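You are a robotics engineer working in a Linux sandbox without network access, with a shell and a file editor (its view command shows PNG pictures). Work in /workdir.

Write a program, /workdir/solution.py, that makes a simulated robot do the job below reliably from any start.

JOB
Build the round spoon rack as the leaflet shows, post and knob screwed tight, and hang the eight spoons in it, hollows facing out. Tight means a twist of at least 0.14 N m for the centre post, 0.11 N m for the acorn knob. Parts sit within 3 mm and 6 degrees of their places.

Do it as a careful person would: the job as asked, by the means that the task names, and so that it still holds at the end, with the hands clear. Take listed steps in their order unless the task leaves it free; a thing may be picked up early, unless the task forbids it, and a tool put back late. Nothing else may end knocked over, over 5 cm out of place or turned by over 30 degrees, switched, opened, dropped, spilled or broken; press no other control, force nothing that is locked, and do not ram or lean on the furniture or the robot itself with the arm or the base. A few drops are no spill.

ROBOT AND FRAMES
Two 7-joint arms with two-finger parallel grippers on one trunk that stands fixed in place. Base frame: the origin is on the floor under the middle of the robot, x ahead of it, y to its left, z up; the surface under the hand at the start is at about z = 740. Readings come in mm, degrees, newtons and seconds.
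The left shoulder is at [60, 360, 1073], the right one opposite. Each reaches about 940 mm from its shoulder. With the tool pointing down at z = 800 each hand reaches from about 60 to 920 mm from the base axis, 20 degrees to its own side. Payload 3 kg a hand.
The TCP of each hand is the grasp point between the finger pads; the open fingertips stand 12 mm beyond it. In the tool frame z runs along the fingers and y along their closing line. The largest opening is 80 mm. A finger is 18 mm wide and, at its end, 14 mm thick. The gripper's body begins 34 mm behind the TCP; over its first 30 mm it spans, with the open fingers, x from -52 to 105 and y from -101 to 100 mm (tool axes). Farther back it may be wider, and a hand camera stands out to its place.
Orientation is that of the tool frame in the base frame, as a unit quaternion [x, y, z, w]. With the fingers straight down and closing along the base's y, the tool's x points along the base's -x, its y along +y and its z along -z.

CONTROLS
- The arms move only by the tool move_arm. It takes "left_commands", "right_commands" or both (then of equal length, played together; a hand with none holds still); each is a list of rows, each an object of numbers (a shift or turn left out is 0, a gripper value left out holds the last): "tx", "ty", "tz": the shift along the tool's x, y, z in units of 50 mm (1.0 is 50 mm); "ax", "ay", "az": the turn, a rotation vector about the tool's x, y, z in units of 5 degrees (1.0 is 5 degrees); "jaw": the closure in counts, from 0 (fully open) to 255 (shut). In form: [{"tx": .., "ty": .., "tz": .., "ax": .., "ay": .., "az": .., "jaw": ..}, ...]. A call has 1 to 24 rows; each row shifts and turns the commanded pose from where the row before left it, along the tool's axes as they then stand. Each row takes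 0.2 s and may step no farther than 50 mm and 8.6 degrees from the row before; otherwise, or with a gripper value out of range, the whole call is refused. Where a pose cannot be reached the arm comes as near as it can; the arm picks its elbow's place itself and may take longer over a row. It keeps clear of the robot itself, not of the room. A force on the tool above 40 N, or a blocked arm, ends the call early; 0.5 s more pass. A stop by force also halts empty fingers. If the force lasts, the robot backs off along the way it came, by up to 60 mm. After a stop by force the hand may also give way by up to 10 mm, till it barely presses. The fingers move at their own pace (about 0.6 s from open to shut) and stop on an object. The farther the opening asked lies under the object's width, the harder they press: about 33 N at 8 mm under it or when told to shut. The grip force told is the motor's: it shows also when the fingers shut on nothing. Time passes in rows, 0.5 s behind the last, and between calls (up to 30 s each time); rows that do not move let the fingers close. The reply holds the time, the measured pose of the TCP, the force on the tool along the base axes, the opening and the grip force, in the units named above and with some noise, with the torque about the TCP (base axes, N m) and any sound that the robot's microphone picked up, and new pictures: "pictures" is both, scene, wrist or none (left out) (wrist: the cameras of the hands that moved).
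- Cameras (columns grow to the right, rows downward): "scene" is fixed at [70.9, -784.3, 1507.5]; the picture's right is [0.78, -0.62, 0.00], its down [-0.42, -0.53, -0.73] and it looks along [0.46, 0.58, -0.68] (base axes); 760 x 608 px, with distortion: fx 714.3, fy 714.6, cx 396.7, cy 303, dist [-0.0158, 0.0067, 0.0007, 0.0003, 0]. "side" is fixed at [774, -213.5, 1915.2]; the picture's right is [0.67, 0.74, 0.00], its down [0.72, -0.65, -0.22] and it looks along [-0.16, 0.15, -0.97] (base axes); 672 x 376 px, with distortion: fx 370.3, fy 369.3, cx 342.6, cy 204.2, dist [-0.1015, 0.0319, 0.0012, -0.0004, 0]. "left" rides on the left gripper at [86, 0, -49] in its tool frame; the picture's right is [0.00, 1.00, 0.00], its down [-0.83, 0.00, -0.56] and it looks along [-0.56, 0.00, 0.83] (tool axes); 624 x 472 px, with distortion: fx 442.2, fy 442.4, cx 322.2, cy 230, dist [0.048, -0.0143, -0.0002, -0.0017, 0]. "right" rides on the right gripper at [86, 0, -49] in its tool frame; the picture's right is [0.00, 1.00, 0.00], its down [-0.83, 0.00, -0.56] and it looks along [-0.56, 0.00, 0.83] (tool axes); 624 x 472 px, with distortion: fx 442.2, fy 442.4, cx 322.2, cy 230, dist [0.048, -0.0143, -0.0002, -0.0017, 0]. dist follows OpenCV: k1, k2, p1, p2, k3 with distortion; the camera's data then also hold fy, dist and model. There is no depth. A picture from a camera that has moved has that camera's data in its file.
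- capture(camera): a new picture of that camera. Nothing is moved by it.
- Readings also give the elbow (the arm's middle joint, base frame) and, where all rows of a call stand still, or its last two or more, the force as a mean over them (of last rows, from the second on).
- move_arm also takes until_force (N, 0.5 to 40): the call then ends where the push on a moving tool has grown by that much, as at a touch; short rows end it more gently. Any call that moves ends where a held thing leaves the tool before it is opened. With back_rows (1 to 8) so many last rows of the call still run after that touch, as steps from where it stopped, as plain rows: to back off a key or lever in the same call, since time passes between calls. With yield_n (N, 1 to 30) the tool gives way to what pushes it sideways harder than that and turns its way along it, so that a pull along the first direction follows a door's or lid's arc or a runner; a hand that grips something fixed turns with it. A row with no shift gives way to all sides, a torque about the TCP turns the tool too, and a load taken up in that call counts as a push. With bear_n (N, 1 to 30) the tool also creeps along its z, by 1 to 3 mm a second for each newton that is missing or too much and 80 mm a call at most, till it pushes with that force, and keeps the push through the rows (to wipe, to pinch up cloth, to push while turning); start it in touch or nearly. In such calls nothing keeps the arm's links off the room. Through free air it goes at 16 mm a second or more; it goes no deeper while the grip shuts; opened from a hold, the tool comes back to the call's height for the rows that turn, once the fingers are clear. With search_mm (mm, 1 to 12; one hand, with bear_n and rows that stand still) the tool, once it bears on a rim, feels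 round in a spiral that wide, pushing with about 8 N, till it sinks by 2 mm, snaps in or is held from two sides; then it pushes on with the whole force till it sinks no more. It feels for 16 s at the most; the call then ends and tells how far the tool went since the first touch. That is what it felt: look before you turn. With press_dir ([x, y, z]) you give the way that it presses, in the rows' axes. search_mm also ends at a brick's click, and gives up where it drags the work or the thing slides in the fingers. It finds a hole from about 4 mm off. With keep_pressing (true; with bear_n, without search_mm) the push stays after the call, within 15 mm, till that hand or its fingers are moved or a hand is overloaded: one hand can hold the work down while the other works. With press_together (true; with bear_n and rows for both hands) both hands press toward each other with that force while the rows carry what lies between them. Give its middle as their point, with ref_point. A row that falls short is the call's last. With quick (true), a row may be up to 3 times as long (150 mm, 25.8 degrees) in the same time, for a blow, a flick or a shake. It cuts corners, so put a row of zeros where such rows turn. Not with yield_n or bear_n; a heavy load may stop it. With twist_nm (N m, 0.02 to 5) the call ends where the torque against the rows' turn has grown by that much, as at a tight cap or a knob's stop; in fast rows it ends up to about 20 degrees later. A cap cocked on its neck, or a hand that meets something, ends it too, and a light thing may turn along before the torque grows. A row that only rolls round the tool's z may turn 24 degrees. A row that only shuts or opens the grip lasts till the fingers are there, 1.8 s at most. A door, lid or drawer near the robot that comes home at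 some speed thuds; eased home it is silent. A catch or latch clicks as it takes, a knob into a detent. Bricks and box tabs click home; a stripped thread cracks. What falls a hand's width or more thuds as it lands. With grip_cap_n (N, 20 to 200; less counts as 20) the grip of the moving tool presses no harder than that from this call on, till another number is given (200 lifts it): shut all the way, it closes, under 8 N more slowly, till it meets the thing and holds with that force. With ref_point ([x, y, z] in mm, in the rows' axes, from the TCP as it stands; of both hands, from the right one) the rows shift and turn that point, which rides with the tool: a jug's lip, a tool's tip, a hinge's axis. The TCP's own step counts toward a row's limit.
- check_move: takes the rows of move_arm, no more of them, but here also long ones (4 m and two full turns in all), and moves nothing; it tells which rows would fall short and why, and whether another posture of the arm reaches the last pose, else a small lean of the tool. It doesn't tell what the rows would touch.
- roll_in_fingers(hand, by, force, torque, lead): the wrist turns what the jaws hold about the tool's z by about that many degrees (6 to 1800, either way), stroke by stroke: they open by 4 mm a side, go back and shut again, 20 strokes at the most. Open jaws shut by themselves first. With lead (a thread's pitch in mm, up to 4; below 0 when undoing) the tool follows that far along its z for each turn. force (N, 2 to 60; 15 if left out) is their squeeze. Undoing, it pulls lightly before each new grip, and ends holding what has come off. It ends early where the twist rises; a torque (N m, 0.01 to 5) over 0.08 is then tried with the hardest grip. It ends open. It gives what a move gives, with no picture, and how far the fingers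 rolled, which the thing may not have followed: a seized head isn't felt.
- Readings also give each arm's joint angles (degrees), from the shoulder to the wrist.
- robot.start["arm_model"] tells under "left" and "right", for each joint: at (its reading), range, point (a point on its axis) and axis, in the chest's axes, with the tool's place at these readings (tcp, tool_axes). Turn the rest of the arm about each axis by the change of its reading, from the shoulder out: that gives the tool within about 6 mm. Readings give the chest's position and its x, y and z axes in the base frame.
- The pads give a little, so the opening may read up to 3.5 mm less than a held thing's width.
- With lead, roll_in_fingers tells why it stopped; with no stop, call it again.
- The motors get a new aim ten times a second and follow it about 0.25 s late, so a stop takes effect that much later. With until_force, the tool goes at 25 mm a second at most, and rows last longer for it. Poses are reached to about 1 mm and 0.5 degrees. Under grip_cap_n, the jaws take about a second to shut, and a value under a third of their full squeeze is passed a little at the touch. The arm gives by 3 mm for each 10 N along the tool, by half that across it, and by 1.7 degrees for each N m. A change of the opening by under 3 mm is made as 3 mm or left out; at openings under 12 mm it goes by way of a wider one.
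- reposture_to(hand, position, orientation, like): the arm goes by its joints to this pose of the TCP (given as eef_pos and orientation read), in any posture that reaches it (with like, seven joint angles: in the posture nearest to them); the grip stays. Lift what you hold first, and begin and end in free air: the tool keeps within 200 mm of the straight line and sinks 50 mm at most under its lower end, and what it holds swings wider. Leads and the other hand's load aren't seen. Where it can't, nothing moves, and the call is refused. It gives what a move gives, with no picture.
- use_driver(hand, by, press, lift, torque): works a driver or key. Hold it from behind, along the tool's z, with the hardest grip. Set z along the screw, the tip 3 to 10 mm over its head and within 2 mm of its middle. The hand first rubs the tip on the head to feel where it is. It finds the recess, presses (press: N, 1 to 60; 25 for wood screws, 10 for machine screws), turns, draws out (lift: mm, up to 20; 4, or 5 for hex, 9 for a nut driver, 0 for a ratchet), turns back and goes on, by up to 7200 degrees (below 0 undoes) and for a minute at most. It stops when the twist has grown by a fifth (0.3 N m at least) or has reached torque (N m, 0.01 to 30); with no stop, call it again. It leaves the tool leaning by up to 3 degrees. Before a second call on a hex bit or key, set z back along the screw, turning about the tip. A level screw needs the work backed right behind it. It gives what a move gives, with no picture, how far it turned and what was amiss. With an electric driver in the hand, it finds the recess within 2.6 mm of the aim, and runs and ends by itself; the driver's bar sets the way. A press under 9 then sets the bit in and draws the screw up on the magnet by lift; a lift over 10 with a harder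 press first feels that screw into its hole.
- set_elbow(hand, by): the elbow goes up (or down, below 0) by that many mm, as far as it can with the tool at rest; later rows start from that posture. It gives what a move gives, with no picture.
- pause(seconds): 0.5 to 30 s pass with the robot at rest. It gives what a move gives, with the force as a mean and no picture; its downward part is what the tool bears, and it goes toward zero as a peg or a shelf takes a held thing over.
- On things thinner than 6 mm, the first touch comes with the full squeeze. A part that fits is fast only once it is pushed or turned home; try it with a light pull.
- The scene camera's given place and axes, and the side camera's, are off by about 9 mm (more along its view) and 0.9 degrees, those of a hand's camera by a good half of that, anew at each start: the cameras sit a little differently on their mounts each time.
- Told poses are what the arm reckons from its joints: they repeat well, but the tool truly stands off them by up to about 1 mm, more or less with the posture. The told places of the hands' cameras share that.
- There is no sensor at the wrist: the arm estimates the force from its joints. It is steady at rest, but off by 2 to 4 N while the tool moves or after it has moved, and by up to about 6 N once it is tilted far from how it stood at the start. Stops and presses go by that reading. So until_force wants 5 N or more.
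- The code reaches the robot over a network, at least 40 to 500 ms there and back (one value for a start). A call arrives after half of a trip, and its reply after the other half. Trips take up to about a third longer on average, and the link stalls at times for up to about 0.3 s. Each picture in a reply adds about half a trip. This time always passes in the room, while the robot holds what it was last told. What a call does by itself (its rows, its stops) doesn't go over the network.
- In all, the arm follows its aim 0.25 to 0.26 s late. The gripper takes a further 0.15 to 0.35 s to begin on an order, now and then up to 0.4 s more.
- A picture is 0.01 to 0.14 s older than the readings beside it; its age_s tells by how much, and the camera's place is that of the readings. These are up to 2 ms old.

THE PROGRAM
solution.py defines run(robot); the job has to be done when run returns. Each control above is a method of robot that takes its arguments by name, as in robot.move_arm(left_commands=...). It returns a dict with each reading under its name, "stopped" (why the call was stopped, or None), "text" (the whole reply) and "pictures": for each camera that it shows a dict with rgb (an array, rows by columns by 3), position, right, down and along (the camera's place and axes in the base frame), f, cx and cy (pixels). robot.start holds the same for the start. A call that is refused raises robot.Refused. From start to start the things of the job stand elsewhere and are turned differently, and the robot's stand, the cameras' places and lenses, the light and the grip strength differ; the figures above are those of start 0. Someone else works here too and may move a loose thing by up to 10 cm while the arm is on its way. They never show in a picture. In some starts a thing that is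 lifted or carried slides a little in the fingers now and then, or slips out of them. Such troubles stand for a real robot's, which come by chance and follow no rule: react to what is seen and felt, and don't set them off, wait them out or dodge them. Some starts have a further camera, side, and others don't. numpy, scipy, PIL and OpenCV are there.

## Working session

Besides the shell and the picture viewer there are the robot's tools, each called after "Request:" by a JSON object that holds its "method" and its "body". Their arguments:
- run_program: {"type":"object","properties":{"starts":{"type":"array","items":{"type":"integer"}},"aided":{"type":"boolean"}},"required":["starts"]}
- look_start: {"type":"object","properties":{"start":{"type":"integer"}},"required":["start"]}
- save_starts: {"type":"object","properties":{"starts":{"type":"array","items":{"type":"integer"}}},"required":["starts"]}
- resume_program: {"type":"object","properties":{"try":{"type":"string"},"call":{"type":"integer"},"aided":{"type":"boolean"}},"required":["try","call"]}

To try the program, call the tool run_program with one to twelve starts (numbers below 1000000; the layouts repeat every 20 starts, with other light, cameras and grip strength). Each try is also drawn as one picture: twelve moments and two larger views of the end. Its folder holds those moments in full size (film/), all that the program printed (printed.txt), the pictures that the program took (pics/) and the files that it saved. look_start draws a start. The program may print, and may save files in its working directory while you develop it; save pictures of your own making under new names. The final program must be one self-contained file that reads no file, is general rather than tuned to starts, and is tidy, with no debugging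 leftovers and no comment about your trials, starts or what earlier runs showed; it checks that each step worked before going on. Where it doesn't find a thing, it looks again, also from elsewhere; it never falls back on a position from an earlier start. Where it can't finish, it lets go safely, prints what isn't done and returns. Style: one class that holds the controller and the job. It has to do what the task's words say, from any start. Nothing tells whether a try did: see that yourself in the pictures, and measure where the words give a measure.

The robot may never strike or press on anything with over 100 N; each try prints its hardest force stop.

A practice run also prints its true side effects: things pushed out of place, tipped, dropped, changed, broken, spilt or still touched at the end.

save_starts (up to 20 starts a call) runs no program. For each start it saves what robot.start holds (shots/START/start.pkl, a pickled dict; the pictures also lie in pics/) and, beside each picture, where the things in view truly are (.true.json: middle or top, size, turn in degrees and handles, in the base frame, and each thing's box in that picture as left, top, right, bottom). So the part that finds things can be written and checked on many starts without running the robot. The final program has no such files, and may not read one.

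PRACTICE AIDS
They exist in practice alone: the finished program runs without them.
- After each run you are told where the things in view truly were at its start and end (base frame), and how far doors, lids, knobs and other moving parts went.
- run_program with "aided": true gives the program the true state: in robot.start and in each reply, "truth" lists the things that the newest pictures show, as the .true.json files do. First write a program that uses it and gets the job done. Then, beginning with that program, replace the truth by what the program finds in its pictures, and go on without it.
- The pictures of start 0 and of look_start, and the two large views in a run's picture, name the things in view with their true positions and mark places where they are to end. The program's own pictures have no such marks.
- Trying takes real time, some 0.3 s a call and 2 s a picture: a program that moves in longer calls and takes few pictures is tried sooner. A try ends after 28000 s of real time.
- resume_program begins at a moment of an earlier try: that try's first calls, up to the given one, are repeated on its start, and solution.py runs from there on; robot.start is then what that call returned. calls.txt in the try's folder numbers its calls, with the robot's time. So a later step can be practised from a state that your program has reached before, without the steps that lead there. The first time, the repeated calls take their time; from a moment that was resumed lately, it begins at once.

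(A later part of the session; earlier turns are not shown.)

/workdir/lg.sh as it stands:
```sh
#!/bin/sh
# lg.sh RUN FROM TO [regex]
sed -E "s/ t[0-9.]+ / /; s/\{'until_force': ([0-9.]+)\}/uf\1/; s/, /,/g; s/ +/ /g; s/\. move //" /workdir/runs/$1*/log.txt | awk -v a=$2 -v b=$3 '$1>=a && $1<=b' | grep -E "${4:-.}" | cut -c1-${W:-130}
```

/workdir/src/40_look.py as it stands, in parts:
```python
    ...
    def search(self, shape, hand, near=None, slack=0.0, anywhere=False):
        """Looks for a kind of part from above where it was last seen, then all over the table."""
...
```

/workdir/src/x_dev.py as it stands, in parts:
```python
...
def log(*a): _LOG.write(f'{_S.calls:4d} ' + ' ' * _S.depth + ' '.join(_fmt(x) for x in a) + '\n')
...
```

```bash
cd /workdir && cat src/x_dev.py src/x3.py src/x7.py src/x8.py; cat bench.py; ls runs | tail -30
```

```text
# ================================================================ dev harness
import pickle, functools, os, time as _time, traceback as _tb
np.set_printoptions(precision=1, suppress=True, linewidth=250)
_LOG = open('log.txt', 'w', buffering=1)
_S = Record(wall={}, t0=_time.time(), calls=0, depth=0, pics=0, b=None, drop=0, seen=None, plan=None)
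def _fmt(v):
    if isinstance(v, Record):
        if hasattr(v, 'pieces'): return v.name
        if hasattr(v, 'picture'): return 'view%s' % v.picture.get('n', '')
        return '{' + ' '.join(f'{k}={_fmt(x)}' for k, x in vars(v).items()) + '}'
    if isinstance(v, np.ndarray):
        if v.shape == (3, 3):
            return f'<x{heading_of(v[:,0]):.1f} z{np.round(v[:,2]*57.3,1).tolist()}>'
        return str(np.round(v, 2 if v.size == 6 else 1).tolist()) if v.size < 10 else f'arr{v.shape}'
    if isinstance(v, (list, tuple)): return '(' + ','.join(_fmt(x) for x in v[:8]) + ('..' if len(v) > 8 else '') + ')'
    if isinstance(v, (float, np.floating)): return f'{v:.2f}'
    if callable(v): return v.__name__
    return str(v)
def log(*a): _LOG.write(f'{_S.calls:4d} ' + ' ' * _S.depth + ' '.join(_fmt(x) for x in a) + '\n')
class _Robot:
    def __init__(s, r): s.r = r; s.start = r.start; s.Refused = r.Refused
    def __getattr__(s, n):
        def call(**k):
            t0 = _time.time()
            if _S.drop and (o := _inject(s, n, k)): return o
            try: out = getattr(s.r, n)(**k)
            except s.Refused as e: log('REFUSED', n, str(e)[:150]); raise
            _S.calls += 1; _S.wall[n] = _S.wall.get(n, 0) + _time.time() - t0
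            if n == 'capture':
                _S.pics += 1; p = out['pictures'][k['camera']]; p['n'] = _S.calls
                pickle.dump((k['camera'], {**p, 'rgb': cv2.imencode('.jpg', p['rgb'], [1, 97, cv2.IMWRITE_JPEG_SAMPLING_FACTOR, cv2.IMWRITE_JPEG_SAMPLING_FACTOR_444])[1]}, _S.b.mount[k['camera']] if k['camera'] in HANDS else 0, _S.b.table.get(k['camera'])), open(f'p{_S.calls}.pkl', 'wb'))
                if 'truth' in out: pickle.dump(out['truth'], open(f'truth{_S.calls}.pkl', 'wb'))
                return out
            h = k.get('hand') or ('left' if 'left_commands' in k else 'right')
            snd = [l for l in out['text'].split('\n') if 'sound' in l or 'hear' in l]
            o = {a: b for a, b in k.items() if a not in ('hand', 'position', 'orientation', 'like') and 'commands' not in a}
            _LOG.write(f"{_S.calls:4d} " + ' ' * _S.depth + f". {n[:4]} {h[0]} {out[h+'_eef_pos']} F{out[h+'_contact_force']} Tz{out[h+'_wrist_torque'][2]} w{out[h+'_width']} q{np.round(out[h+'_joint angles']).astype(int).tolist()} t{out['time']} {o or ''} {'STOP '+out['stopped'][:110] if out['stopped'] else ''} {snd or ''}\n")
            return out
        return call
def _wrap(f, name, method=True):
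    @functools.wraps(f)
    def g(*a, **k):
        args = a[1:] if method else a
        if method and name in CHECKPOINTS:
            st = {n: v for n, v in vars(a[0]).items() if n not in ('robot', 'now', 'arm')}
            st['built'] = [(s.name, p) for s, p in st['built']]
            st['held'] = {h: v and {**vars(v), 'shape': v.shape.name} for h, v in st['held'].items()}
            pickle.dump(st, open(f'ck{_S.calls}.pkl', 'wb'))
            log('wall', round(_time.time() - _S.t0), 'cpu', round(_time.process_time()), {a: round(b) for a, b in _S.wall.items()})
        if method: log('>', name, *args, *[f'{n}={_fmt(v)}' for n, v in k.items()])
        _S.depth += 1
        try: out = f(*a, **k)
        except Trouble as e: _S.depth -= 1; log('!', name, type(e).__name__, e); raise
        _S.depth -= 1
        if out is not None: log('<', name, *([] if method else args[:1]), '=', out)
        return out
    return g
CHECKPOINTS = ('attempt',)
_QUIET = 'obstruction rack_handle mounted open_seats near_slots steps_left roll see_rack twist spot loose_parts hemmed_in empty_hands grips tool_for takes table_edge free_spots pose posture width force send move keep_aim check_hold shift jaws solids carried clearance rate route travel picture look read_views reach park aim_camera sweep __init__'.split()
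for _n, _f in list(vars(RackBuilder).items()):
    if callable(_f) and _n not in _QUIET: setattr(RackBuilder, _n, _wrap(_f, _n))
for _n in ('calibrate',): globals()[_n] = _wrap(globals()[_n], _n, False)
def builder(robot, resume=None):
    b = _S.b = RackBuilder(_Robot(robot))
    if resume:
        st = pickle.load(open(f'/workdir/runs/{resume[0]}/ck{resume[1]}.pkl', 'rb')); K = {s.name: s for s in KINDS}
        st['built'] = [(K[n], p) for n, p in st['built']]
        st['held'] = {h: v and Record(**{**v, 'shape': K[v['shape']]}) for h, v in st['held'].items()}
        vars(b).update(st); _S.calls = resume[1]
    return b
def steps(b, n):
    for _ in range(n):
        if b.steps_left(): b.attempt(b.steps_left()[0][1])
    b.attempt(lambda: None)

def _inject(s, n, k):
    b = _S.b; h = k.get('hand') or ('left' if 'left_commands' in k else 'right'); held = b.held[h]
    if not held or n not in ('reposture_to', 'move_arm'): return
    if held is not _S.seen and not (b.held[LEFT] and b.held[RIGHT]):
        _S.seen = held; p = _S.drop * (0.4 if held.shape.mark is NAIL else 0.6 if held.shape is not SPINDLE else 1)
        _S.plan = _S.rng.choice(['lift', 'travel', 'travel', 'travel', 'travel']) if _S.rng.random() < p else None; _S.n = 0
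    _S.n += 1
    if not (_S.plan == 'travel' and n == 'reposture_to' or _S.plan == 'lift' and _S.n == 2 and h + '_commands' in k and not b.held[OTHER[h]]): return
    plan, _S.plan, keep, _S.drop = _S.plan, None, _S.drop, 0
    way = Z
    if plan == 'travel':
        f = _S.rng.uniform(0.05, 0.75); q = b.posture(h) + np.outer([f, f + 0.05], np.array(k['like']) - b.posture(h))
        ps, ax = tool_poses(b.arm[h], q); way = unit(ps[1] - ps[0])
        try: b.now = s.reposture_to(hand=h, position=ps[0].tolist(), orientation=Rotation.from_matrix(ax[0]).as_quat().tolist(), like=q[0].tolist())
        except s.Refused: pass
    rows = rows_of([np.r_[way @ b.pose(h)[1] * 14, 0 * Z]] * 3); rows[0]['jaw'] = 255 * (1 - (held.width + 14) / 80)
    s.move_arm(**{h + '_commands': rows}); out = s.move_arm(**{h + '_commands': [{'jaw': 255}]})
    log('DROP', held.shape.name, h, plan, out[h + '_eef_pos']); _S.drop = keep
    return {**out, 'stopped': 'the held thing left the tool'}
def run(robot):
    builder(robot).do_job()
def run(robot):
    _S.drop = 0.2; _S.rng = np.random.default_rng(int(abs(robot.start['right_eef_pos'][0]) * 10 + robot.start['pictures']['right']['rgb'].sum() % 1000))
    builder(robot).do_job()
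def run(robot):
    t = robot.start['time']
    b = builder(robot, ('048_start129', 462) if t > 400 else ('048_start120', 76))
    for h in b.held.values():
        if h: h.bumped = False
    steps(b, 3 if t > 400 else 2)
exec(open('tools.py').read()); exec(open('off.py').read()); exec(open('hov.py').read()); exec(open('lay.py').read())
RUNS=sorted(os.path.basename(d) for d in glob.glob('runs/03[568]_*'))
def truth(run):
    i=int(run.split('start')[1])%20; T=layout(i)
    return built_state(i).loose['spoon'],[np.r_[t['centre'][:2],746] for t in T if 'spindle' in t['name']]
def stock(run):
    b=offline(run,cks(run)[1]); vs=survey_views(run,b); b.take_stock(vs); return b,vs
def sweeps(run):
    out=[]; cur=None
    ps=pns(run)
    for l in open(f'/workdir/runs/{run}/log.txt'):
        m=re.match(r'\s*(\d+)\s+> take_stock \(view(\d+)',l)
        if m: out.append([p for p in ps if int(m[2])<=p<=int(m[1])][:11])
    return out
def state(run,call): return offline(run,max(c for c in cks(run) if c<=call),call)
def mosaic(run,ns,c=(520,-50),r=(330,700),S=0.7,z=750):
    b=offline(run,cks(run)[-1]); vs=[]; rack=offline(run,max(k for k in cks(run) if k<=ns[0])).rack
    for n in ns:
        cam,p,mount,table=pickle.load(open(f'/workdir/runs/{run}/p{n}.pkl','rb')); p['rgb']=cv2.imdecode(p['rgb'],1)
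        v=read_view(p,b.mount[cam],b.table[cam],rack); v.shades={k:np.float32(p['rgb'][:v.colour.shape[0],:,i]) for i,k in enumerate('rgb')}; vs.append(v)
    m=level_maps(vs,level_grid(c,z,r,1/S))
    im=np.dstack([m[k] for k in 'rgb'])[::-1,::-1]; return np.uint8(255*(im/255)**.7)
def views_of(run,ns,b):
    out=[]
    for n in ns:
        cam,p,mount,table=pickle.load(open(f'/workdir/runs/{run}/p{n}.pkl','rb')); p['rgb']=cv2.imdecode(p['rgb'],1); p['n']=n
        out.append(read_view(p,b.mount[cam],b.table[cam],b.rack))
    return out
def ppose(s):
    m=re.search(r'\((\[.*?\]),<x(\S+) z(\[.*?\])>',s); p=np.array(eval(m[1])); z=unit(np.array(eval(m[3]))); x=toward(float(m[2])); x=unit(np.cross(np.cross(z,x),z)); return p,np.array([x,np.cross(z,x),z]).T
047_start49
047_start50
047_start53
047_start58
048_start120
048_start121
048_start122
048_start123
048_start124
048_start125
048_start126
048_start127
048_start128
048_start129
048_start130
048_start138
049_start120
050_start129
051_start131
051_start132
051_start133
051_start134
051_start135
051_start136
051_start137
051_start139
051_start140
051_start142
051_start143
051_start145
```

```bash
cd /workdir && for s in 135 143 137; do echo == $s; W=170 ./lg.sh 051_start$s 0 9999 'DROP|^ *[0-9]+ ! |carry_rack|set_rack_aside|STOP.*(40|force above)' | head -60; done
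```

```text
== 135
 47 ! grasp OutOfReach the left hand finds no way to [605. -45. 758.]
 60 DROP knob left travel (541.10,-40.50,825.80)
 60 ! put_down Trouble the knob slipped out of the left hand
 60 ! set_down Trouble the knob slipped out of the left hand
 60 ! bring_near Trouble the knob slipped out of the left hand
 60 ! draw_out Trouble the knob slipped out of the left hand
 60 ! fetch Trouble the knob slipped out of the left hand
 60 ! upend Trouble the knob slipped out of the left hand
 60 ! make_room Trouble the knob slipped out of the left hand
 60 ! mount_wheel Trouble the knob slipped out of the left hand
 109 DROP post right travel (473.80,-12.40,902.00)
 109 ! put_down Trouble the post slipped out of the right hand
 109 ! set_down Trouble the post slipped out of the right hand
 109 ! upend Trouble the post slipped out of the right hand
 109 ! make_room Trouble the post slipped out of the right hand
 109 ! mount_wheel Trouble the post slipped out of the right hand
 183 DROP wheel right lift (613.30,-401.50,838.30)
 183 ! grasp Trouble the wheel slipped out of the right hand
 183 ! pick Trouble the wheel slipped out of the right hand
 183 ! fetch Trouble the wheel slipped out of the right hand
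 183 ! mount_wheel Trouble the wheel slipped out of the right hand
 382 ! check_rack Trouble the rack is not where it was
 382 ! fit_in Trouble the rack is not where it was
 382 ! mount_spindle Trouble the rack is not where it was
 398 ! check_rack Trouble the rack is not where it was
 398 ! fit_in Trouble the rack is not where it was
 398 ! mount_spindle Trouble the rack is not where it was
 631 ! grasp OutOfReach the right hand finds no way to [572. 260. 756.]
1022 DROP spoon left travel (623.10,182.70,803.60)
1022 ! present Trouble the spoon slipped out of the left hand
1022 ! hand_over Trouble the spoon slipped out of the left hand
1022 ! fetch Trouble the spoon slipped out of the left hand
1022 ! hang_spoon Trouble the spoon slipped out of the left hand
1075 ! come_over Trouble the spoon slipped out of the right hand
1075 ! hang_spoon Trouble the spoon slipped out of the right hand
1101 ! grasp OutOfReach the spoon cannot be gripped there
1141 ! grasp OutOfReach the spoon cannot be gripped there
1160 ! grasp OutOfReach the spoon cannot be gripped there
1198 ! grasp OutOfReach the spoon cannot be gripped there
1201 ! grasp OutOfReach the left hand finds no way to [573. -62. 756.]
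1202 ! grasp OutOfReach the right hand finds no way to [573. -62. 756.]
== 143
 121 ! grasp Trouble the wheel slipped out of the right hand
 121 ! pick Trouble the wheel slipped out of the right hand
 121 ! fetch Trouble the wheel slipped out of the right hand
 121 ! mount_wheel Trouble the wheel slipped out of the right hand
 279 DROP spindle right travel (601.00,-232.60,981.10)
 279 ! come_over Trouble the spindle slipped out of the right hand
 279 ! mount_spindle Trouble the spindle slipped out of the right hand
 309 ! grasp OutOfReach the left hand finds no way to [ 616. -224. 754.]
 339 ! grasp OutOfReach the left hand finds no way to [ 616. -224. 754.]
 365 ! grasp OutOfReach the left hand finds no way to [ 616. -224. 754.]
 391 ! grasp OutOfReach the left hand finds no way to [ 616. -224. 754.]
 422 ! grasp OutOfReach the left hand finds no way to [ 616. -224. 754.]
 449 ! grasp OutOfReach the left hand finds no way to [ 616. -224. 754.]
 474 ! grasp OutOfReach the left hand finds no way to [ 616. -224. 754.]
 499 ! grasp OutOfReach the left hand finds no way to [ 616. -224. 754.]
 500 ! grasp OutOfReach the left hand finds no way to [ 616. -224. 754.]
 501 ! grasp OutOfReach the right hand finds no way to [ 616. -224. 754.]
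 502 ! grasp OutOfReach the left hand finds no way to [ 635. -218. 754.]
 503 ! grasp OutOfReach the right hand finds no way to [ 635. -218. 754.]
 503 ! grasp OutOfReach the spindle cannot be gripped there
 503 ! grasp OutOfReach the spindle cannot be gripped there
 504 ! grasp OutOfReach the left hand finds no way to [ 635. -218. 754.]
 505 ! grasp OutOfReach the right hand finds no way to [ 635. -218. 754.]
 506 ! grasp OutOfReach the left hand finds no way to [ 616. -224. 754.]
 507 ! grasp OutOfReach the right hand finds no way to [ 616. -224. 754.]
 508 ! grasp OutOfReach the left hand finds no way to [ 635. -218. 754.]
 509 ! grasp OutOfReach the right hand finds no way to [ 635. -218. 754.]
 510 ! grasp OutOfReach the left hand finds no way to [ 616. -224. 754.]
 511 ! grasp OutOfReach the right hand finds no way to [ 616. -224. 754.]
 511 ! grasp OutOfReach the spindle cannot be gripped there
 511 ! grasp OutOfReach the spindle cannot be gripped there
 512 ! grasp OutOfReach the left hand finds no way to [ 616. -224. 754.]
 522 ! close_on Trouble the right hand missed the spindle
 522 ! grasp Trouble the right hand missed the spindle
 522 ! bring_near Trouble the right hand missed the spindle
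 522 ! draw_out Trouble the right hand missed the spindle
 522 ! fetch Trouble the right hand missed the spindle
 522 ! mount_spindle Trouble the right hand missed the spindle
 526 ! grasp OutOfReach the left hand finds no way to [ 617. -224. 754.]
 527 ! grasp OutOfReach the left hand finds no way to [ 617. -224. 754.]
 528 ! grasp OutOfReach the right hand finds no way to [ 617. -224. 754.]
 529 ! grasp OutOfReach the left hand finds no way to [ 635. -217. 754.]
 530 ! grasp OutOfReach the right hand finds no way to [ 635. -217. 754.]
 530 ! grasp OutOfReach the spindle cannot be gripped there
 530 ! grasp OutOfReach the spindle cannot be gripped there
 531 ! grasp OutOfReach the left hand finds no way to [ 635. -217. 754.]
 532 ! grasp OutOfReach the right hand finds no way to [ 635. -217. 754.]
 533 ! grasp OutOfReach the left hand finds no way to [ 617. -224. 754.]
 534 ! grasp OutOfReach the right hand finds no way to [ 617. -224. 754.]
 535 ! grasp OutOfReach the left hand finds no way to [ 635. -217. 754.]
 536 ! grasp OutOfReach the right hand finds no way to [ 635. -217. 754.]
 537 ! grasp OutOfReach the left hand finds no way to [ 617. -224. 754.]
 538 ! grasp OutOfReach the right hand finds no way to [ 617. -224. 754.]
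 538 ! grasp OutOfReach the spindle cannot be gripped there
 538 ! grasp OutOfReach the spindle cannot be gripped there
 539 ! grasp OutOfReach the left hand finds no way to [ 617. -224. 754.]
 540 ! grasp OutOfReach the right hand finds no way to [ 617. -224. 754.]
 541 ! grasp OutOfReach the left hand finds no way to [ 635. -217. 754.]
 542 ! grasp OutOfReach the right hand finds no way to [ 635. -217. 754.]
 543 ! grasp OutOfReach the left hand finds no way to [ 654. -210. 754.]
== 137
 45 ! grasp OutOfReach the left hand finds no way to [274. -78. 758.]
 121 DROP post right travel (503.80,-44.10,980.40)
 121 ! put_down Trouble the post slipped out of the right hand
 121 ! set_down Trouble the post slipped out of the right hand
 121 ! upend Trouble the post slipped out of the right hand
 121 ! make_room Trouble the post slipped out of the right hand
 121 ! mount_wheel Trouble the post slipped out of the right hand
 144 ! grasp OutOfReach the left hand finds no way to [538. 20. 756.]
 156 DROP post left lift (538.00,18.40,828.40)
 156 ! grasp Trouble the post slipped out of the left hand
 156 ! bring_near Trouble the post slipped out of the left hand
 156 ! draw_out Trouble the post slipped out of the left hand
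 156 ! fetch Trouble the post slipped out of the left hand
 156 ! upend Trouble the post slipped out of the left hand
 156 ! make_room Trouble the post slipped out of the left hand
 156 ! mount_wheel Trouble the post slipped out of the left hand
 178 ! grasp OutOfReach the left hand finds no way to [539. 19. 756.]
 359 DROP spindle right lift (324.90,-178.90,884.20)
 359 ! grasp Trouble the spindle slipped out of the right hand
 359 ! pick Trouble the spindle slipped out of the right hand
 359 ! fetch Trouble the spindle slipped out of the right hand
 359 ! mount_spindle Trouble the spindle slipped out of the right hand
 806 DROP spoon left lift (555.00,124.00,834.90)
 806 ! grasp Trouble the spoon slipped out of the left hand
 806 ! pick Trouble the spoon slipped out of the left hand
 806 ! fetch Trouble the spoon slipped out of the left hand
 806 ! hang_spoon Trouble the spoon slipped out of the left hand
 884 DROP spoon left lift (516.90,154.20,832.50)
 884 ! grasp Trouble the spoon slipped out of the left hand
 884 ! pick Trouble the spoon slipped out of the left hand
 884 ! fetch Trouble the spoon slipped out of the left hand
 884 ! hang_spoon Trouble the spoon slipped out of the left hand
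1041 DROP spoon left travel (460.00,202.50,824.40)
1041 ! present Trouble the spoon slipped out of the left hand
1041 ! hand_over Trouble the spoon slipped out of the left hand
1041 ! fetch Trouble the spoon slipped out of the left hand
1041 ! hang_spoon Trouble the spoon slipped out of the left hand
1164 ! come_over Trouble the spoon slipped out of the right hand
1164 ! hang_spoon Trouble the spoon slipped out of the right hand
1257 ! come_over Trouble the spoon slipped out of the right hand
1257 ! hang_spoon Trouble the spoon slipped out of the right hand
1325 ! grasp OutOfReach the left hand finds no way to [601. -27. 754.]
1326 ! grasp OutOfReach the right hand finds no way to [601. -27. 754.]
1371 ! fit_in Trouble the spoon slipped out of the right hand
1371 ! hang_spoon Trouble the spoon slipped out of the right hand
1401 ! grasp OutOfReach the left hand finds no way to [ 457. -301. 754.]
1402 ! grasp OutOfReach the left hand finds no way to [ 457. -301. 754.]
1422 ! grasp OutOfReach the left hand finds no way to [ 553. -316. 754.]
1422 ! fetch OutOfReach no hand can get at the spoon
1422 ! hang_spoon OutOfReach no hand can get at the spoon
1423 ! grasp OutOfReach the left hand finds no way to [ 553. -316. 754.]
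1424 ! grasp OutOfReach the left hand finds no way to [ 553. -316. 754.]
1444 ! grasp OutOfReach the left hand finds no way to [ 553. -316. 754.]
1444 ! fetch OutOfReach no hand can get at the spoon
1444 ! hang_spoon OutOfReach no hand can get at the spoon
1445 ! grasp OutOfReach the left hand finds no way to [ 553. -316. 754.]
1446 ! grasp OutOfReach the left hand finds no way to [ 553. -316. 754.]
1466 ! grasp OutOfReach the left hand finds no way to [ 553. -316. 754.]
1466 ! fetch OutOfReach no hand can get at the spoon
1466 ! hang_spoon OutOfReach no hand can get at the spoon
```

```bash
cd /workdir && W=190 ./lg.sh 051_start137 1399 1423 | head -70
```

```text
1399 . repo r [425.4,-345.8,1088.3] F[-1.2,1.2,-1.8] Tz-0.03 w12.2 q[11,-34,-8,148,-5,65,-1] 
1400 . repo r [329.4,-560.3,1150.1] F[0.0,1.6,-2.3] Tz0.04 w12.2 q[-21,-42,-13,144,-8,77,-28] 
1401 l [329.8,559.6,1149.9] F[0.6,-1.8,0.9] Tz-0.01 w22.1 q[-20,-42,-13,144,-9,78,-28] 
1401 ! grasp OutOfReach the left hand finds no way to [ 457. -301. 754.]
1401 < pick = False
1401 > draw_out spoon
1401 > bring_near spoon (([500.5,-247.0,742.7],<x51.2 z[-35.9,-44.6,2.7]>))
1401 > grasp left spoon ([500.5,-247.0,742.7],<x51.2 z[-35.9,-44.6,2.7]>) (70,11) 0
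1402 l [329.8,559.6,1149.9] F[0.6,-1.8,0.9] Tz0.01 w22.1 q[-20,-42,-13,144,-9,78,-28] 
1402 ! grasp OutOfReach the left hand finds no way to [ 457. -301. 754.]
1402 > grasp right spoon ([500.5,-247.0,742.7],<x51.2 z[-35.9,-44.6,2.7]>) (70,11) 0
1403 r [329.9,-559.9,1150.0] F[0.0,1.6,-2.3] Tz0.02 w22.1 q[-20,-42,-13,144,-8,77,-28] 
1404 . repo r [457.5,-455.7,999.4] F[-1.2,0.9,-0.9] Tz0.06 w22.1 q[-10,-18,-3,150,-6,48,-34] 
1405 . repo r [455.8,-301.5,838.4] F[-2.3,-0.1,-2.5] Tz0.14 w22.1 q[2,5,6,156,-2,19,-42] 
1407 r [457.8,-301.3,808.8] F[-0.5,0.1,-1.9] Tz0.05 w22.1 q[3,11,5,155,-4,14,-40] 
1407 > home_in right [0.0,0.0,0.0] [457.9,-301.6,753.5] <x-129.0 z[0.0,0.0,-57.3]> (14,6)
1408 r [458.1,-302.0,767.0] F[-0.9,0.3,-0.5] Tz-0.04 w22.1 q[4,19,2,153,-6,8,-38] uf14 
1409 r [457.6,-301.5,759.6] F[0.6,0.7,-2.4] Tz0.2 w22.1 q[5,21,2,153,-6,6,-38] uf14 
1409 < home_in = [458.1,-301.4,753.5]
1410 r [458.3,-301.0,753.6] F[-1.2,0.1,-1.2] Tz0.1 w22.1 q[5,22,2,152,-7,6,-38] uf10 
1410 > close_on right spoon ([502.0,-247.3,742.7],<x51.0 z[-36.0,-44.5,2.7]>) 70 11 1.50
1411 r [458.2,-301.1,753.6] F[-0.7,0.0,-1.5] Tz-0.03 w10.2 q[5,22,2,152,-6,6,-38] 
1412 r [457.7,-301.4,783.4] F[-1.5,-1.4,-3.0] Tz0.0 w10.2 q[4,16,4,154,-6,10,-38] 
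1413 r [458.2,-301.6,818.7] F[-0.1,0.4,-3.2] Tz-0.11 w10.2 q[2,9,6,155,-3,16,-40] 
1413 > set_down right
1413 > put_down right [480.0,60.0,740.0] ((1.50,742.70,<x60.0 z[-28.6,-49.6,2.7]>),(1.00,742.70,<x90.0 z[0.0,-57.2,2.7]>),(0.50,742.70,<x120.0 z[28.6,-49.6,2.7]>),(0.00,742.70,<x150.0 z[49.6
1414 . repo r [553.0,-315.8,823.0] F[0.2,0.5,-3.8] Tz-0.06 w10.2 q[-5,18,10,138,-6,24,-140] 
1415 r [552.3,-315.5,779.3] F[-0.8,1.3,-1.4] Tz-0.02 w10.2 q[-4,25,8,137,-9,19,-138] 
1415 > lower right [552.6,-315.7,758.1] 6
1416 r [552.8,-315.2,754.9] F[-1.4,0.5,-2.5] Tz0.03 w10.2 q[-3,29,6,135,-10,16,-137] uf6 
1417 r [552.9,-315.6,754.8] F[-1.5,0.4,-3.0] Tz0.03 w10.2 q[-3,29,6,135,-10,16,-137] 
1417 < lower = -3.30
1417 > let_go right 60 spare=20
1418 r [552.9,-315.5,754.8] F[-1.5,0.4,-2.9] Tz0.01 w30.1 q[-3,29,6,135,-10,16,-137] 
1419 r [552.5,-315.3,814.8] F[-0.1,-0.5,-2.3] Tz-0.11 w30.1 q[-4,19,8,138,-6,23,-140] 
1419 < bring_near = True
1419 > pick spoon
1419 > grasp left spoon ([492.5,-281.0,742.7],<x150.0 z[49.6,-28.6,2.7]>)
1420 . repo r [498.2,-486.6,1010.8] F[-0.6,1.0,-1.8] Tz0.03 w30.1 q[-10,-11,-5,141,-8,50,-84] 
1421 . repo r [329.6,-559.8,1150.0] F[0.3,1.0,-2.3] Tz0.11 w30.1 q[-21,-42,-12,144,-8,77,-28] 
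1422 l [329.9,560.1,1150.0] F[1.6,-2.1,0.3] Tz-0.07 w22.1 q[-20,-42,-13,144,-9,78,-28] 
1422 ! grasp OutOfReach the left hand finds no way to [ 553. -316. 754.]
1422 < pick = False
1422 ! fetch OutOfReach no hand can get at the spoon
1422 ! hang_spoon OutOfReach no hand can get at the spoon
1422 > back_off
1422 < attempt = False
1422 wall 3771 cpu 256 {'reposture_to': 1181,'capture': 224,'move_arm': 1970}
1422 > attempt hang_spoon
1422 > hang_spoon
1422 > fetch spoon
1422 > pick spoon
1422 > grasp left spoon ([492.5,-281.0,742.7],<x150.0 z[49.6,-28.6,2.7]>)
1423 l [329.9,560.1,1149.9] F[1.7,-2.1,0.4] Tz-0.07 w22.1 q[-20,-42,-13,144,-9,78,-28] 
1423 ! grasp OutOfReach the left hand finds no way to [ 553. -316. 754.]
1423 < pick = False
1423 > draw_out spoon
1423 > bring_near spoon (([492.5,-281.0,742.7],<x150.0 z[49.6,-28.6,2.7]>))
1423 > grasp left spoon ([492.5,-281.0,742.7],<x150.0 z[49.6,-28.6,2.7]>) (70,11) 0
```

```bash
cd /workdir && W=200 ./lg.sh 051_start135 366 402 | head -90
```

```text
 366 . repo r [550.1,-85.3,1065.1] F[-0.7,2.2,-0.8] Tz-0.21 w11.7 q[24,3,5,116,-1,61,-106] 
 367 . repo r [635.8,-140.6,1018.3] F[-1.6,1.7,-1.1] Tz-0.01 w11.7 q[17,14,4,107,-1,58,-152] 
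 367 < come_over = 9
 367 > fit_in ([19.1,46.2,2.0],<x0.0 z[0.0,0.0,57.3]>) -186.05 10.00 20
 368 r [636.0,-140.8,962.0] F[-1.0,2.2,-0.1] Tz-0.08 w11.7 q[17,18,4,111,-2,51,-152] 
 368 > check_rack
 369 < check_rack = view369
 369 > see_load right view369
 369 < see_load = {pose=([635.5,-139.9,895.3],<x150.6 z[-0.0,-0.4,57.3]>) marks=0 outline=0.88 worth=0.88}
 369 > insert ([635.6,-140.3,867.0],<x-28.9 z[0.0,0.0,57.3]>) -186.05 10.00 20 [0.0,0.0,0.0]
 369 > home_in right [-0.4,-0.5,66.7] [635.6,-140.3,877.0] <x-5.6 z[-0.1,-0.1,-57.3]> (11,7,3)
 370 r [636.2,-140.9,954.5] F[-1.2,1.4,-1.8] Tz-0.05 w11.7 q[17,19,4,110,-2,51,-152] uf14 
 371 r [636.1,-140.5,950.7] F[-1.2,1.7,-0.4] Tz-0.02 w11.7 q[17,20,4,111,-2,50,-152] uf14 
 372 r [636.2,-140.7,946.6] F[-1.6,1.9,-0.7] Tz0.05 w11.7 q[17,20,4,111,-2,50,-152] uf14 
 372 < home_in = [637.1,-140.6,943.7]
 372 > lower right [637.1,-140.6,933.7] 8
 373 r [637.6,-140.7,940.3] F[-0.7,1.4,-1.5] Tz0.01 w11.7 q[16,21,5,111,-2,49,-152] uf8 STOP stopped in row 4 (right hand): the force on the tool changed by as much as was asked; the commanded pose no
 374 r [637.0,-140.4,939.7] F[-1.9,1.3,-1.6] Tz0.0 w11.7 q[16,21,5,111,-2,49,-152] uf8 STOP stopped in row 3 (right hand): the force on the tool changed by as much as was asked; the commanded pose now
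 375 r [637.0,-140.5,939.7] F[-2.2,1.2,-2.0] Tz-0.01 w11.7 q[16,21,5,111,-2,49,-152] 
 375 < lower = 6.03
 375 < insert = 6.03
 376 r [636.5,-141.1,949.6] F[-2.7,0.2,-8.1] Tz-0.13 w11.7 q[16,20,5,111,-2,50,-152] 
 377 r [636.1,-141.3,962.1] F[-2.0,1.9,-2.1] Tz-0.02 w11.7 q[16,18,5,111,-2,51,-152] 
 377 > check_rack
 379 r [635.6,-141.6,1011.8] F[-1.2,1.9,-3.0] Tz-0.27 w11.7 q[16,15,5,108,-2,57,-152] 
 379 > find_rack
 380 . repo r [650.1,-139.5,1045.6] F[-2.4,1.4,-1.2] Tz0.01 w11.7 q[16,26,4,83,4,87,-67] 
 381 . repo r [640.3,-172.1,1086.4] F[-0.8,1.6,-0.1] Tz0.14 w11.7 q[14,37,0,61,9,115,16] 
 382 < find_rack = view382
 382 ! check_rack Trouble the rack is not where it was
 382 ! fit_in Trouble the rack is not where it was
 382 ! mount_spindle Trouble the rack is not where it was
 382 > back_off
 382 < attempt = False
 382 wall 885 cpu 106 {'reposture_to': 241,'capture': 62,'move_arm': 350}
 382 > attempt mount_spindle
 382 > mount_spindle
 382 > fetch spindle
 382 > come_over ((9.00,([661.6,-123.3,867.0],<x-30.2 z[0.0,0.0,57.3]>),-322.67),(8.25,([661.6,-123.3,867.0],<x-30.2 z[0.0,0.0,57.3]>),-307.67),(7.50,([661.6,-123.3,867.0],<x-30.2 z[0.0,0.0,57.3]>),-2
 383 . repo r [674.0,-133.2,1047.8] F[0.2,1.5,-1.0] Tz-0.18 w11.7 q[16,25,5,85,0,78,-107] 
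 384 . repo r [662.2,-123.5,1019.1] F[-1.1,2.1,-0.9] Tz0.04 w11.7 q[17,20,5,100,-2,61,-149] 
 384 < come_over = 9
 384 > fit_in ([19.1,46.2,2.0],<x0.0 z[0.0,0.0,57.3]>) -187.67 10.00 20
 385 r [662.0,-123.7,961.6] F[-1.1,1.5,-2.2] Tz-0.05 w11.4 q[16,24,6,103,-3,54,-149] 
 385 > check_rack
 386 < check_rack = view386
 386 > see_load right view386
 386 < see_load = {pose=([662.6,-123.6,895.5],<x148.8 z[-0.7,0.1,57.3]>) marks=0 outline=0.84 worth=0.84}
 386 > insert ([662.2,-123.4,867.0],<x-30.2 z[0.0,0.0,57.3]>) -187.67 10.00 20 [0.0,0.0,0.0]
 386 > home_in right [0.8,-0.3,66.1] [662.2,-123.4,877.0] <x-7.9 z[-1.0,-0.0,-57.3]> (11,7,3)
 387 r [662.1,-123.6,954.4] F[-1.1,1.7,-2.0] Tz-0.13 w11.4 q[16,24,6,102,-3,54,-149] uf14 
 388 r [662.3,-123.5,949.9] F[-1.4,1.7,-2.3] Tz0.01 w11.4 q[16,25,6,103,-3,54,-149] uf14 
 389 r [662.6,-123.3,947.0] F[-1.3,2.3,-1.9] Tz-0.11 w11.4 q[16,25,6,103,-3,53,-149] uf14 
 389 < home_in = [662.6,-123.3,943.1]
 389 > lower right [662.6,-123.3,933.1] 8
 390 r [663.1,-123.3,940.5] F[-1.7,2.6,-0.5] Tz-0.03 w11.4 q[16,26,6,103,-3,53,-149] uf8 STOP stopped in row 3 (right hand): the force on the tool changed by as much as was asked; the commanded pose n
 391 r [663.3,-123.4,939.7] F[-1.0,2.7,-2.2] Tz-0.09 w11.4 q[16,26,6,103,-3,52,-149] uf8 STOP stopped in row 3 (right hand): the force on the tool changed by as much as was asked; the commanded pose n
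 392 r [662.7,-122.6,939.9] F[-0.5,2.1,-1.8] Tz-0.11 w11.4 q[16,26,6,103,-3,52,-149] 
 392 < lower = 6.77
 392 < insert = 6.77
 393 r [661.8,-123.1,949.1] F[-1.8,2.5,-7.2] Tz-0.16 w11.4 q[16,25,6,103,-3,54,-149] 
 394 r [661.8,-123.6,962.5] F[-2.0,2.9,-0.6] Tz-0.13 w11.7 q[16,24,6,102,-2,55,-149] 
 394 > check_rack
 396 r [661.6,-123.4,1011.5] F[-2.0,0.2,-1.0] Tz-0.04 w11.7 q[15,21,7,99,-2,61,-149] 
 396 > find_rack
 397 . repo r [666.1,-153.8,1086.1] F[-0.4,-0.6,-0.1] Tz-0.14 w11.7 q[16,51,0,37,11,125,18] 
 398 < find_rack = view398
 398 ! check_rack Trouble the rack is not where it was
 398 ! fit_in Trouble the rack is not where it was
 398 ! mount_spindle Trouble the rack is not where it was
 398 > back_off
 398 < attempt = False
 398 wall 924 cpu 108 {'reposture_to': 256,'capture': 64,'move_arm': 370}
 398 > attempt mount_spindle
 398 > mount_spindle
 398 > fetch spindle
 398 > come_over ((9.00,([680.2,-108.0,867.0],<x-28.8 z[0.0,0.0,57.3]>),-321.34),(8.25,([680.2,-108.0,867.0],<x-28.8 z[0.0,0.0,57.3]>),-306.34),(7.50,([680.2,-108.0,867.0],<x-28.8 z[0.0,0.0,57.3]>),-2
 399 . repo r [703.2,-151.0,1074.7] F[-1.3,2.1,1.1] Tz0.12 w11.7 q[9,40,12,59,-1,100,-71] 
 400 . repo r [680.7,-108.3,1018.2] F[-2.5,3.5,-0.4] Tz0.1 w11.7 q[4,26,22,92,-10,65,-160] 
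 400 < come_over = 10
 400 > fit_in ([19.1,46.2,2.0],<x0.0 z[0.0,0.0,57.3]>) -171.34 10.00 20
 401 r [680.5,-108.0,961.0] F[-0.7,0.2,-0.5] Tz0.0 w11.7 q[4,29,21,96,-12,58,-159] 
 401 > check_rack
 402 < check_rack = view402
 402 > see_load right view402
 402 < see_load = {pose=([678.6,-108.0,895.0],<x165.4 z[2.0,0.3,57.3]>) marks=0 outline=0.94 worth=0.94}
 402 > insert ([680.7,-108.1,867.0],<x-28.8 z[0.0,0.0,57.3]>) -171.34 10.00 20 [0.0,0.0,0.0]
 402 > home_in right [-0.8,-0.5,66.0] [680.7,-108.1,877.0] <x9.0 z[1.1,0.0,-57.3]> (11,7,3)
```

```bash
cd /workdir && cat > t.py <<'E'
import re,glob,collections
import numpy as np
rows=[]
for f in sorted(glob.glob('runs/0[345]*/log.txt')):
    L=open(f).read().split('\n'); step=None
    for i,l in enumerate(L):
        if '> attempt' in l: step=l.split()[-1]
        if '> insert' in l and step=='mount_spindle':
            g=[]; j=i+1
            while j<len(L) and '< insert' not in L[j] and '! insert' not in L[j]:
                m=re.search(r'< lower = (\S+)',L[j])
                if m: g.append(float(m[1]))
                j+=1
            if g: rows.append((f.split('/')[1],int(l.split()[0]),g))
first=np.array([r[2][0] for r in rows])
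print(len(rows),np.histogram(first,np.arange(-2,14,0.5)))
for r in rows:
    if r[2][0]>5.3: print(r)
E
python3 t.py
```

```text
387 (array([ 3, 16, 32, 38, 41, 41, 38, 25, 16, 17, 16, 21, 10, 16, 14,  8, 10,
        4,  3,  9,  3,  6,  0,  0,  0,  0,  0,  0,  0,  0,  0]), array([-2. , -1.5, -1. , -0.5,  0. ,  0.5,  1. ,  1.5,  2. ,  2.5,  3. ,
        3.5,  4. ,  4.5,  5. ,  5.5,  6. ,  6.5,  7. ,  7.5,  8. ,  8.5,
        9. ,  9.5, 10. , 10.5, 11. , 11.5, 12. , 12.5, 13. , 13.5]))
('030_start0', 293, [5.38, 2.38])
('030_start0', 320, [6.71, 2.91])
('036_start43', 259, [7.31, 6.71])
('036_start43', 271, [6.9, 6.8])
('036_start43', 283, [7.66])
('036_start50', 319, [6.43, -0.37])
('038_start54', 403, [8.88])
('038_start55', 246, [5.94, -0.86])
('038_start61', 424, [5.83, -1.87])
('038_start61', 476, [5.43, -1.97])
('038_start67', 440, [6.18, -0.52])
('038_start69', 348, [8.85])
('038_start69', 441, [7.87])
('047_start43', 341, [7.72])
('047_start43', 350, [7.18, -2.82])
('047_start46', 352, [5.54, -0.76])
('047_start48', 412, [8.58])
('047_start48', 524, [5.56, -0.44])
('047_start49', 607, [8.84])
('047_start50', 353, [6.02, 0.12])
('047_start50', 532, [6.97, -0.63])
('048_start121', 320, [5.59, -0.91])
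('048_start123', 448, [8.8])
('048_start124', 332, [6.36, -1.74])
('048_start125', 355, [8.42])
('048_start125', 389, [5.34, -1.66])
('048_start125', 413, [8.78])
('048_start127', 360, [6.13, -0.17])
('048_start128', 292, [5.44, -0.56])
('048_start128', 341, [5.32, -0.98])
('048_start128', 366, [5.95, 0.05])
('048_start129', 384, [7.93])
('048_start129', 442, [7.51])
('048_start129', 451, [7.44, 2.24])
('048_start130', 340, [5.72, -0.08])
('048_start138', 310, [8.16])
('048_start138', 319, [7.79])
('048_start138', 328, [8.28])
('048_start138', 363, [6.34, -1.86])
('048_start138', 438, [6.04, -0.06])
('051_start131', 587, [5.34, -1.46])
('051_start132', 367, [6.01])
('051_start135', 369, [6.03])
('051_start135', 386, [6.77])
('051_start137', 478, [7.6])
('051_start137', 512, [5.96, -2.84])
('051_start142', 467, [6.17])
('051_start142', 476, [7.81])
('051_start142', 485, [7.68])
('051_start143', 765, [5.34, -0.86])
```

```bash
cd /workdir && W=150 ./lg.sh 048_start129 441 462 | grep -v home_in; W=150 ./lg.sh 047_start43 350 362 | grep -v home_in;  W=150 ./lg.sh 036_start43 259 283 | grep -v home_in
```

```text
 441 r [543.4,-249.9,961.2] F[-0.2,0.7,-1.0] Tz-0.14 w12.0 q[1,5,6,128,19,59,47] 
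 441 > check_rack
 442 < check_rack = view442
 442 > see_load right view442
 442 < see_load = {pose=([544.3,-251.0,892.6],<x-28.8 z[-1.2,1.7,57.3]>) marks=0 outline=0.84 worth=0.84}
 442 > insert ([540.0,-248.6,867.0],<x-90.5 z[0.0,0.0,57.3]>) -51.61 10.00 20 [0.0,0.0,0.0]
 443 r [540.5,-249.8,956.6] F[0.6,-0.5,-0.6] Tz-0.16 w12.0 q[1,6,6,128,21,60,45] uf14 
 444 r [541.2,-248.9,952.7] F[0.6,0.6,-0.4] Tz-0.19 w12.0 q[1,6,6,128,21,59,45] uf14 
 445 r [539.7,-249.6,948.8] F[0.1,0.6,-0.3] Tz-0.17 w12.0 q[1,7,6,128,21,59,45] uf14 
 445 > lower right [541.1,-249.0,935.6] 8
 446 r [540.9,-249.6,943.2] F[-0.7,0.5,0.5] Tz-0.2 w12.0 q[1,7,6,129,21,58,45] uf8 STOP stopped in row 3 (right hand): the force on the tool changed b
 447 r [541.2,-249.8,943.1] F[0.3,2.0,0.4] Tz-0.02 w12.0 q[1,7,6,128,21,58,45] uf8 STOP stopped in row 2 (right hand): the force on the tool changed b
 448 r [540.2,-248.4,943.1] F[0.4,1.4,-0.3] Tz-0.05 w12.0 q[1,7,6,129,21,58,45] 
 448 < lower = 7.51
 448 < insert = 7.51
 449 r [540.2,-248.6,953.1] F[0.2,1.1,-1.6] Tz-0.08 w12.0 q[1,6,6,128,21,59,45] 
 450 r [539.5,-249.6,963.0] F[0.3,0.7,-0.8] Tz-0.11 w12.0 q[1,5,6,128,21,60,45] 
 450 > check_rack
 451 < check_rack = view451
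 451 > see_load right view451
 451 < see_load = {pose=([537.1,-247.8,894.8],<x-28.7 z[1.9,-0.7,57.3]>) marks=0 outline=0.88 worth=0.88}
 451 > insert ([540.1,-248.6,867.0],<x-90.6 z[0.0,0.0,57.3]>) -51.61 10.00 20 [0.0,0.0,0.0]
 452 r [539.5,-249.7,955.8] F[0.7,0.4,-0.9] Tz-0.21 w12.0 q[1,5,6,130,21,57,44] uf14 
 453 r [539.8,-249.6,951.8] F[0.0,1.3,-0.4] Tz-0.09 w12.0 q[1,5,6,130,21,56,44] uf14 
 454 r [540.8,-250.0,947.9] F[-1.4,0.2,0.4] Tz-0.15 w12.0 q[1,6,6,130,21,56,44] uf14 
 454 > lower right [540.5,-249.4,935.3] 8
 455 r [540.9,-248.8,942.9] F[-0.3,-0.3,-0.2] Tz-0.13 w12.0 q[1,6,7,130,21,55,44] uf8 STOP stopped in row 4 (right hand): the force on the tool change
 456 r [540.9,-249.5,942.9] F[-0.5,-0.1,-0.4] Tz-0.2 w12.0 q[1,6,6,130,21,55,44] uf8 STOP stopped in row 3 (right hand): the force on the tool changed
 457 r [539.6,-249.1,942.7] F[-0.4,0.3,-1.2] Tz-0.18 w12.0 q[1,6,7,130,21,55,44] 
 457 < lower = 7.44
 457 > lower right [540.5,-249.4,935.3] 20
 458 r [540.5,-250.1,937.8] F[-1.7,0.8,1.4] Tz-0.24 w12.2 q[1,7,6,130,21,55,43] uf20 STOP stopped in row 4 (right hand): the force on the tool changed
 459 r [540.5,-249.9,937.7] F[-2.0,-0.9,1.1] Tz-0.13 w12.2 q[1,7,6,130,21,55,43] uf20 STOP stopped in row 3 (right hand): the force on the tool change
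 460 r [539.8,-248.8,937.5] F[0.4,0.3,-0.6] Tz-0.12 w12.0 q[1,7,6,130,21,55,44] 
 460 < lower = 2.24
 460 < insert = 2.24
 460 < fit_in = 2.24
 460 > let_go right 50 spare=11
 461 r [539.8,-248.7,937.4] F[0.3,0.1,-0.6] Tz-0.12 w23.0 q[1,7,7,130,21,55,44] 
 462 r [539.6,-249.8,987.1] F[0.3,0.3,-1.1] Tz-0.17 w23.0 q[1,2,6,128,20,61,46] 
 462 < attempt = True
 462 wall 1247 cpu 81 {'reposture_to': 259,'capture': 80,'move_arm': 696}
 462 > attempt mount_crown
 462 > mount_crown
 462 > spindle_leans
 462 > find_rack
 350 < check_rack = view350
 350 > see_load right view350
 350 < see_load = {pose=([688.3,-159.1,894.8],<x102.6 z[0.2,0.5,57.3]>) marks=0 outline=0.85 worth=0.85}
 350 > insert ([688.8,-158.8,867.0],<x-76.8 z[0.0,0.0,57.3]>) 125.55 10.00 20 [0.0,0.0,0.0]
 351 r [690.6,-161.2,956.9] F[1.6,-1.1,0.3] Tz0.07 w12.0 q[16,26,1,100,-1,54,-108] uf14 
 352 r [689.6,-160.6,952.6] F[1.0,-1.6,1.0] Tz0.03 w12.0 q[16,26,1,100,-1,54,-108] uf14 
 353 r [690.3,-160.9,948.5] F[0.8,-0.6,1.5] Tz0.06 w12.0 q[16,27,1,100,-1,53,-108] uf14 
 353 > lower right [689.7,-161.0,935.9] 8
 354 r [690.8,-161.3,943.3] F[-0.5,-0.9,2.7] Tz0.06 w12.0 q[16,27,1,100,-1,53,-108] uf8 STOP stopped in row 4 (right hand): the force on the tool chan
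 355 r [690.8,-161.3,943.4] F[0.0,-1.1,1.9] Tz0.1 w12.0 q[16,27,2,100,-1,53,-108] uf8 STOP stopped in row 3 (right hand): the force on the tool change
 356 r [689.6,-160.4,943.1] F[0.0,-1.6,1.2] Tz0.03 w12.0 q[16,27,2,100,-1,52,-107] 
 356 < lower = 7.18
 356 > lower right [689.7,-161.0,935.9] 20
 357 r [690.0,-160.1,932.9] F[-3.4,-2.0,17.2] Tz0.09 w12.0 q[16,28,2,101,-1,51,-107] uf20 
 358 r [689.5,-160.4,933.1] F[1.0,-0.7,3.8] Tz0.07 w12.0 q[16,28,2,101,-1,51,-107] 
 358 < lower = -2.82
 358 < insert = -2.82
 358 < fit_in = -2.82
 358 > let_go right 50 spare=11
 359 r [689.5,-160.9,932.3] F[-0.9,-0.7,1.3] Tz-0.02 w22.8 q[16,28,2,101,-1,51,-107] 
 360 r [689.2,-161.8,982.1] F[-0.1,-0.9,0.7] Tz-0.01 w22.8 q[16,24,2,99,-1,57,-107] 
 360 < attempt = True
 360 wall 1186 cpu 135 {'reposture_to': 298,'capture': 72,'move_arm': 422}
 360 > attempt mount_spindle
 360 > mount_spindle
 360 > fetch spindle
 360 > pick spindle
 360 > grasp right spindle ([490.5,-272.9,746.0],<x0.0 z[0.0,0.0,57.3]>) ((0.25,<x-157.5 z[0.0,0.0,-57.3]>),(3.58,<x-157.5 z[-9.2,-3.8,-56.4]>),(3.58,
 361 r [689.1,-161.6,982.2] F[0.0,-0.8,0.7] Tz0.01 w22.8 q[16,24,2,99,-1,57,-107] 
 362 . repo r [651.7,-211.0,992.8] F[-0.2,-1.8,0.9] Tz0.06 w22.8 q[13,15,1,111,-1,54,-85] 
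 259 < check_rack = view259
 259 > see_load right view259
 259 < see_load = {pose=([679.8,-148.7,892.0],<x141.1 z[-0.3,0.5,57.3]>) marks=0 outline=0.76 worth=0.76}
 259 > insert ([680.7,-151.0,867.0],<x-87.0 z[0.0,0.0,57.3]>) 115.50 10.00 20 [0.0,0.0,0.0]
 260 r [681.4,-153.7,956.6] F[0.3,-0.4,0.9] Tz0.08 w11.8 q[15,25,4,101,-2,54,-96] uf14 
 261 r [680.9,-154.7,952.6] F[-1.0,-1.3,0.6] Tz0.09 w11.8 q[15,25,4,101,-2,54,-96] uf14 
 262 r [681.8,-153.9,948.6] F[0.9,-0.4,1.0] Tz-0.05 w11.8 q[15,26,4,101,-2,53,-96] uf14 
 262 > lower right [681.8,-154.1,936.0] 8
 263 r [681.8,-153.8,943.3] F[-0.3,-1.6,1.3] Tz-0.05 w11.8 q[16,26,2,101,-1,53,-97] uf8 STOP stopped in row 4 (right hand): the force on the tool chan
 264 r [681.8,-153.8,943.3] F[-0.3,-2.0,-0.3] Tz-0.06 w11.8 q[16,26,2,101,-1,53,-97] uf8 STOP stopped in row 3 (right hand): the force on the tool cha
 265 r [681.9,-153.8,943.3] F[-0.6,-1.9,0.4] Tz-0.07 w11.8 q[16,26,2,101,-1,53,-97] 
 265 < lower = 7.31
 265 > lower right [681.8,-154.1,936.0] 20
 266 r [682.6,-153.8,942.8] F[-1.4,0.4,2.7] Tz0.01 w12.0 q[16,26,2,101,-1,53,-97] uf20 STOP stopped in row 4 (right hand): the force on the tool chang
 267 r [682.6,-154.1,942.9] F[-0.4,-0.3,3.1] Tz0.02 w12.0 q[16,26,3,102,-1,52,-97] uf20 STOP stopped in row 4 (right hand): the force on the tool chan
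 268 r [681.7,-154.3,942.7] F[0.4,-0.5,4.0] Tz-0.01 w12.0 q[16,26,3,102,-1,52,-97] 
 268 < lower = 6.71
 268 < insert = 6.71
 269 r [681.1,-154.2,951.7] F[-0.2,-1.5,-0.1] Tz0.02 w12.0 q[16,25,3,102,-1,53,-97] 
 270 r [681.2,-154.5,963.2] F[0.2,-1.0,0.6] Tz-0.07 w12.0 q[16,25,3,100,-1,56,-97] 
 270 > check_rack
 271 < check_rack = view271
 271 > see_load right view271
 271 < see_load = {pose=([677.9,-151.3,894.1],<x139.0 z[1.9,0.5,57.3]>) marks=0 outline=0.78 worth=0.78}
 271 > insert ([680.5,-151.1,867.0],<x-87.4 z[0.0,0.0,57.3]>) 115.50 10.00 20 [0.0,0.0,0.0]
 272 r [680.5,-154.9,956.8] F[-1.3,-0.2,0.3] Tz0.01 w12.0 q[16,24,3,102,-1,52,-97] uf14 
 273 r [682.5,-155.1,952.6] F[-1.4,-0.9,3.8] Tz0.04 w12.0 q[16,25,3,102,-1,52,-97] uf14 
 274 r [682.4,-154.6,948.6] F[-1.2,-0.9,1.4] Tz-0.04 w12.0 q[16,25,3,102,-1,52,-97] uf14 
 274 > lower right [682.3,-154.9,936.1] 8
 275 r [681.4,-154.9,943.0] F[-0.9,-1.0,2.9] Tz0.02 w12.0 q[15,26,3,103,-1,51,-97] uf8 STOP stopped in row 4 (right hand): the force on the tool chang
 276 r [681.6,-154.8,942.9] F[-1.0,-2.0,3.6] Tz-0.01 w12.0 q[15,26,3,103,-1,51,-96] uf8 STOP stopped in row 3 (right hand): the force on the tool chan
 277 r [681.7,-154.7,943.0] F[-0.9,-1.9,3.0] Tz-0.01 w12.0 q[15,26,3,103,-1,51,-96] 
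 277 < lower = 6.90
 277 > lower right [682.3,-154.9,936.1] 20
 278 r [683.3,-154.5,942.5] F[-0.9,-2.2,3.4] Tz0.03 w12.0 q[15,26,3,102,-1,51,-96] uf20 STOP stopped in row 4 (right hand): the force on the tool chan
 279 r [683.2,-154.2,942.5] F[1.1,-1.7,2.9] Tz0.08 w12.0 q[15,26,3,103,-1,50,-96] uf20 STOP stopped in row 4 (right hand): the force on the tool chang
 280 r [681.7,-155.5,942.9] F[2.2,0.5,3.9] Tz-0.04 w12.0 q[15,26,4,103,-1,51,-96] 
 280 < lower = 6.80
 280 < insert = 6.80
 281 r [681.7,-155.5,951.7] F[-1.1,-0.6,-0.1] Tz-0.09 w12.0 q[15,25,4,102,-1,52,-96] 
 282 r [681.3,-155.4,963.9] F[-0.7,-0.4,0.1] Tz0.04 w12.0 q[15,24,4,102,-1,53,-96] 
 282 > check_rack
 283 < check_rack = view283
 283 > see_load right view283
 283 < see_load = {pose=([680.2,-151.9,895.5],<x138.4 z[0.7,-0.4,57.3]>) marks=0 outline=0.77 worth=0.77}
 283 > insert ([681.1,-151.1,867.0],<x-87.5 z[0.0,0.0,57.3]>) 115.50 10.00 20 [1.3,0.0,0.0]
```

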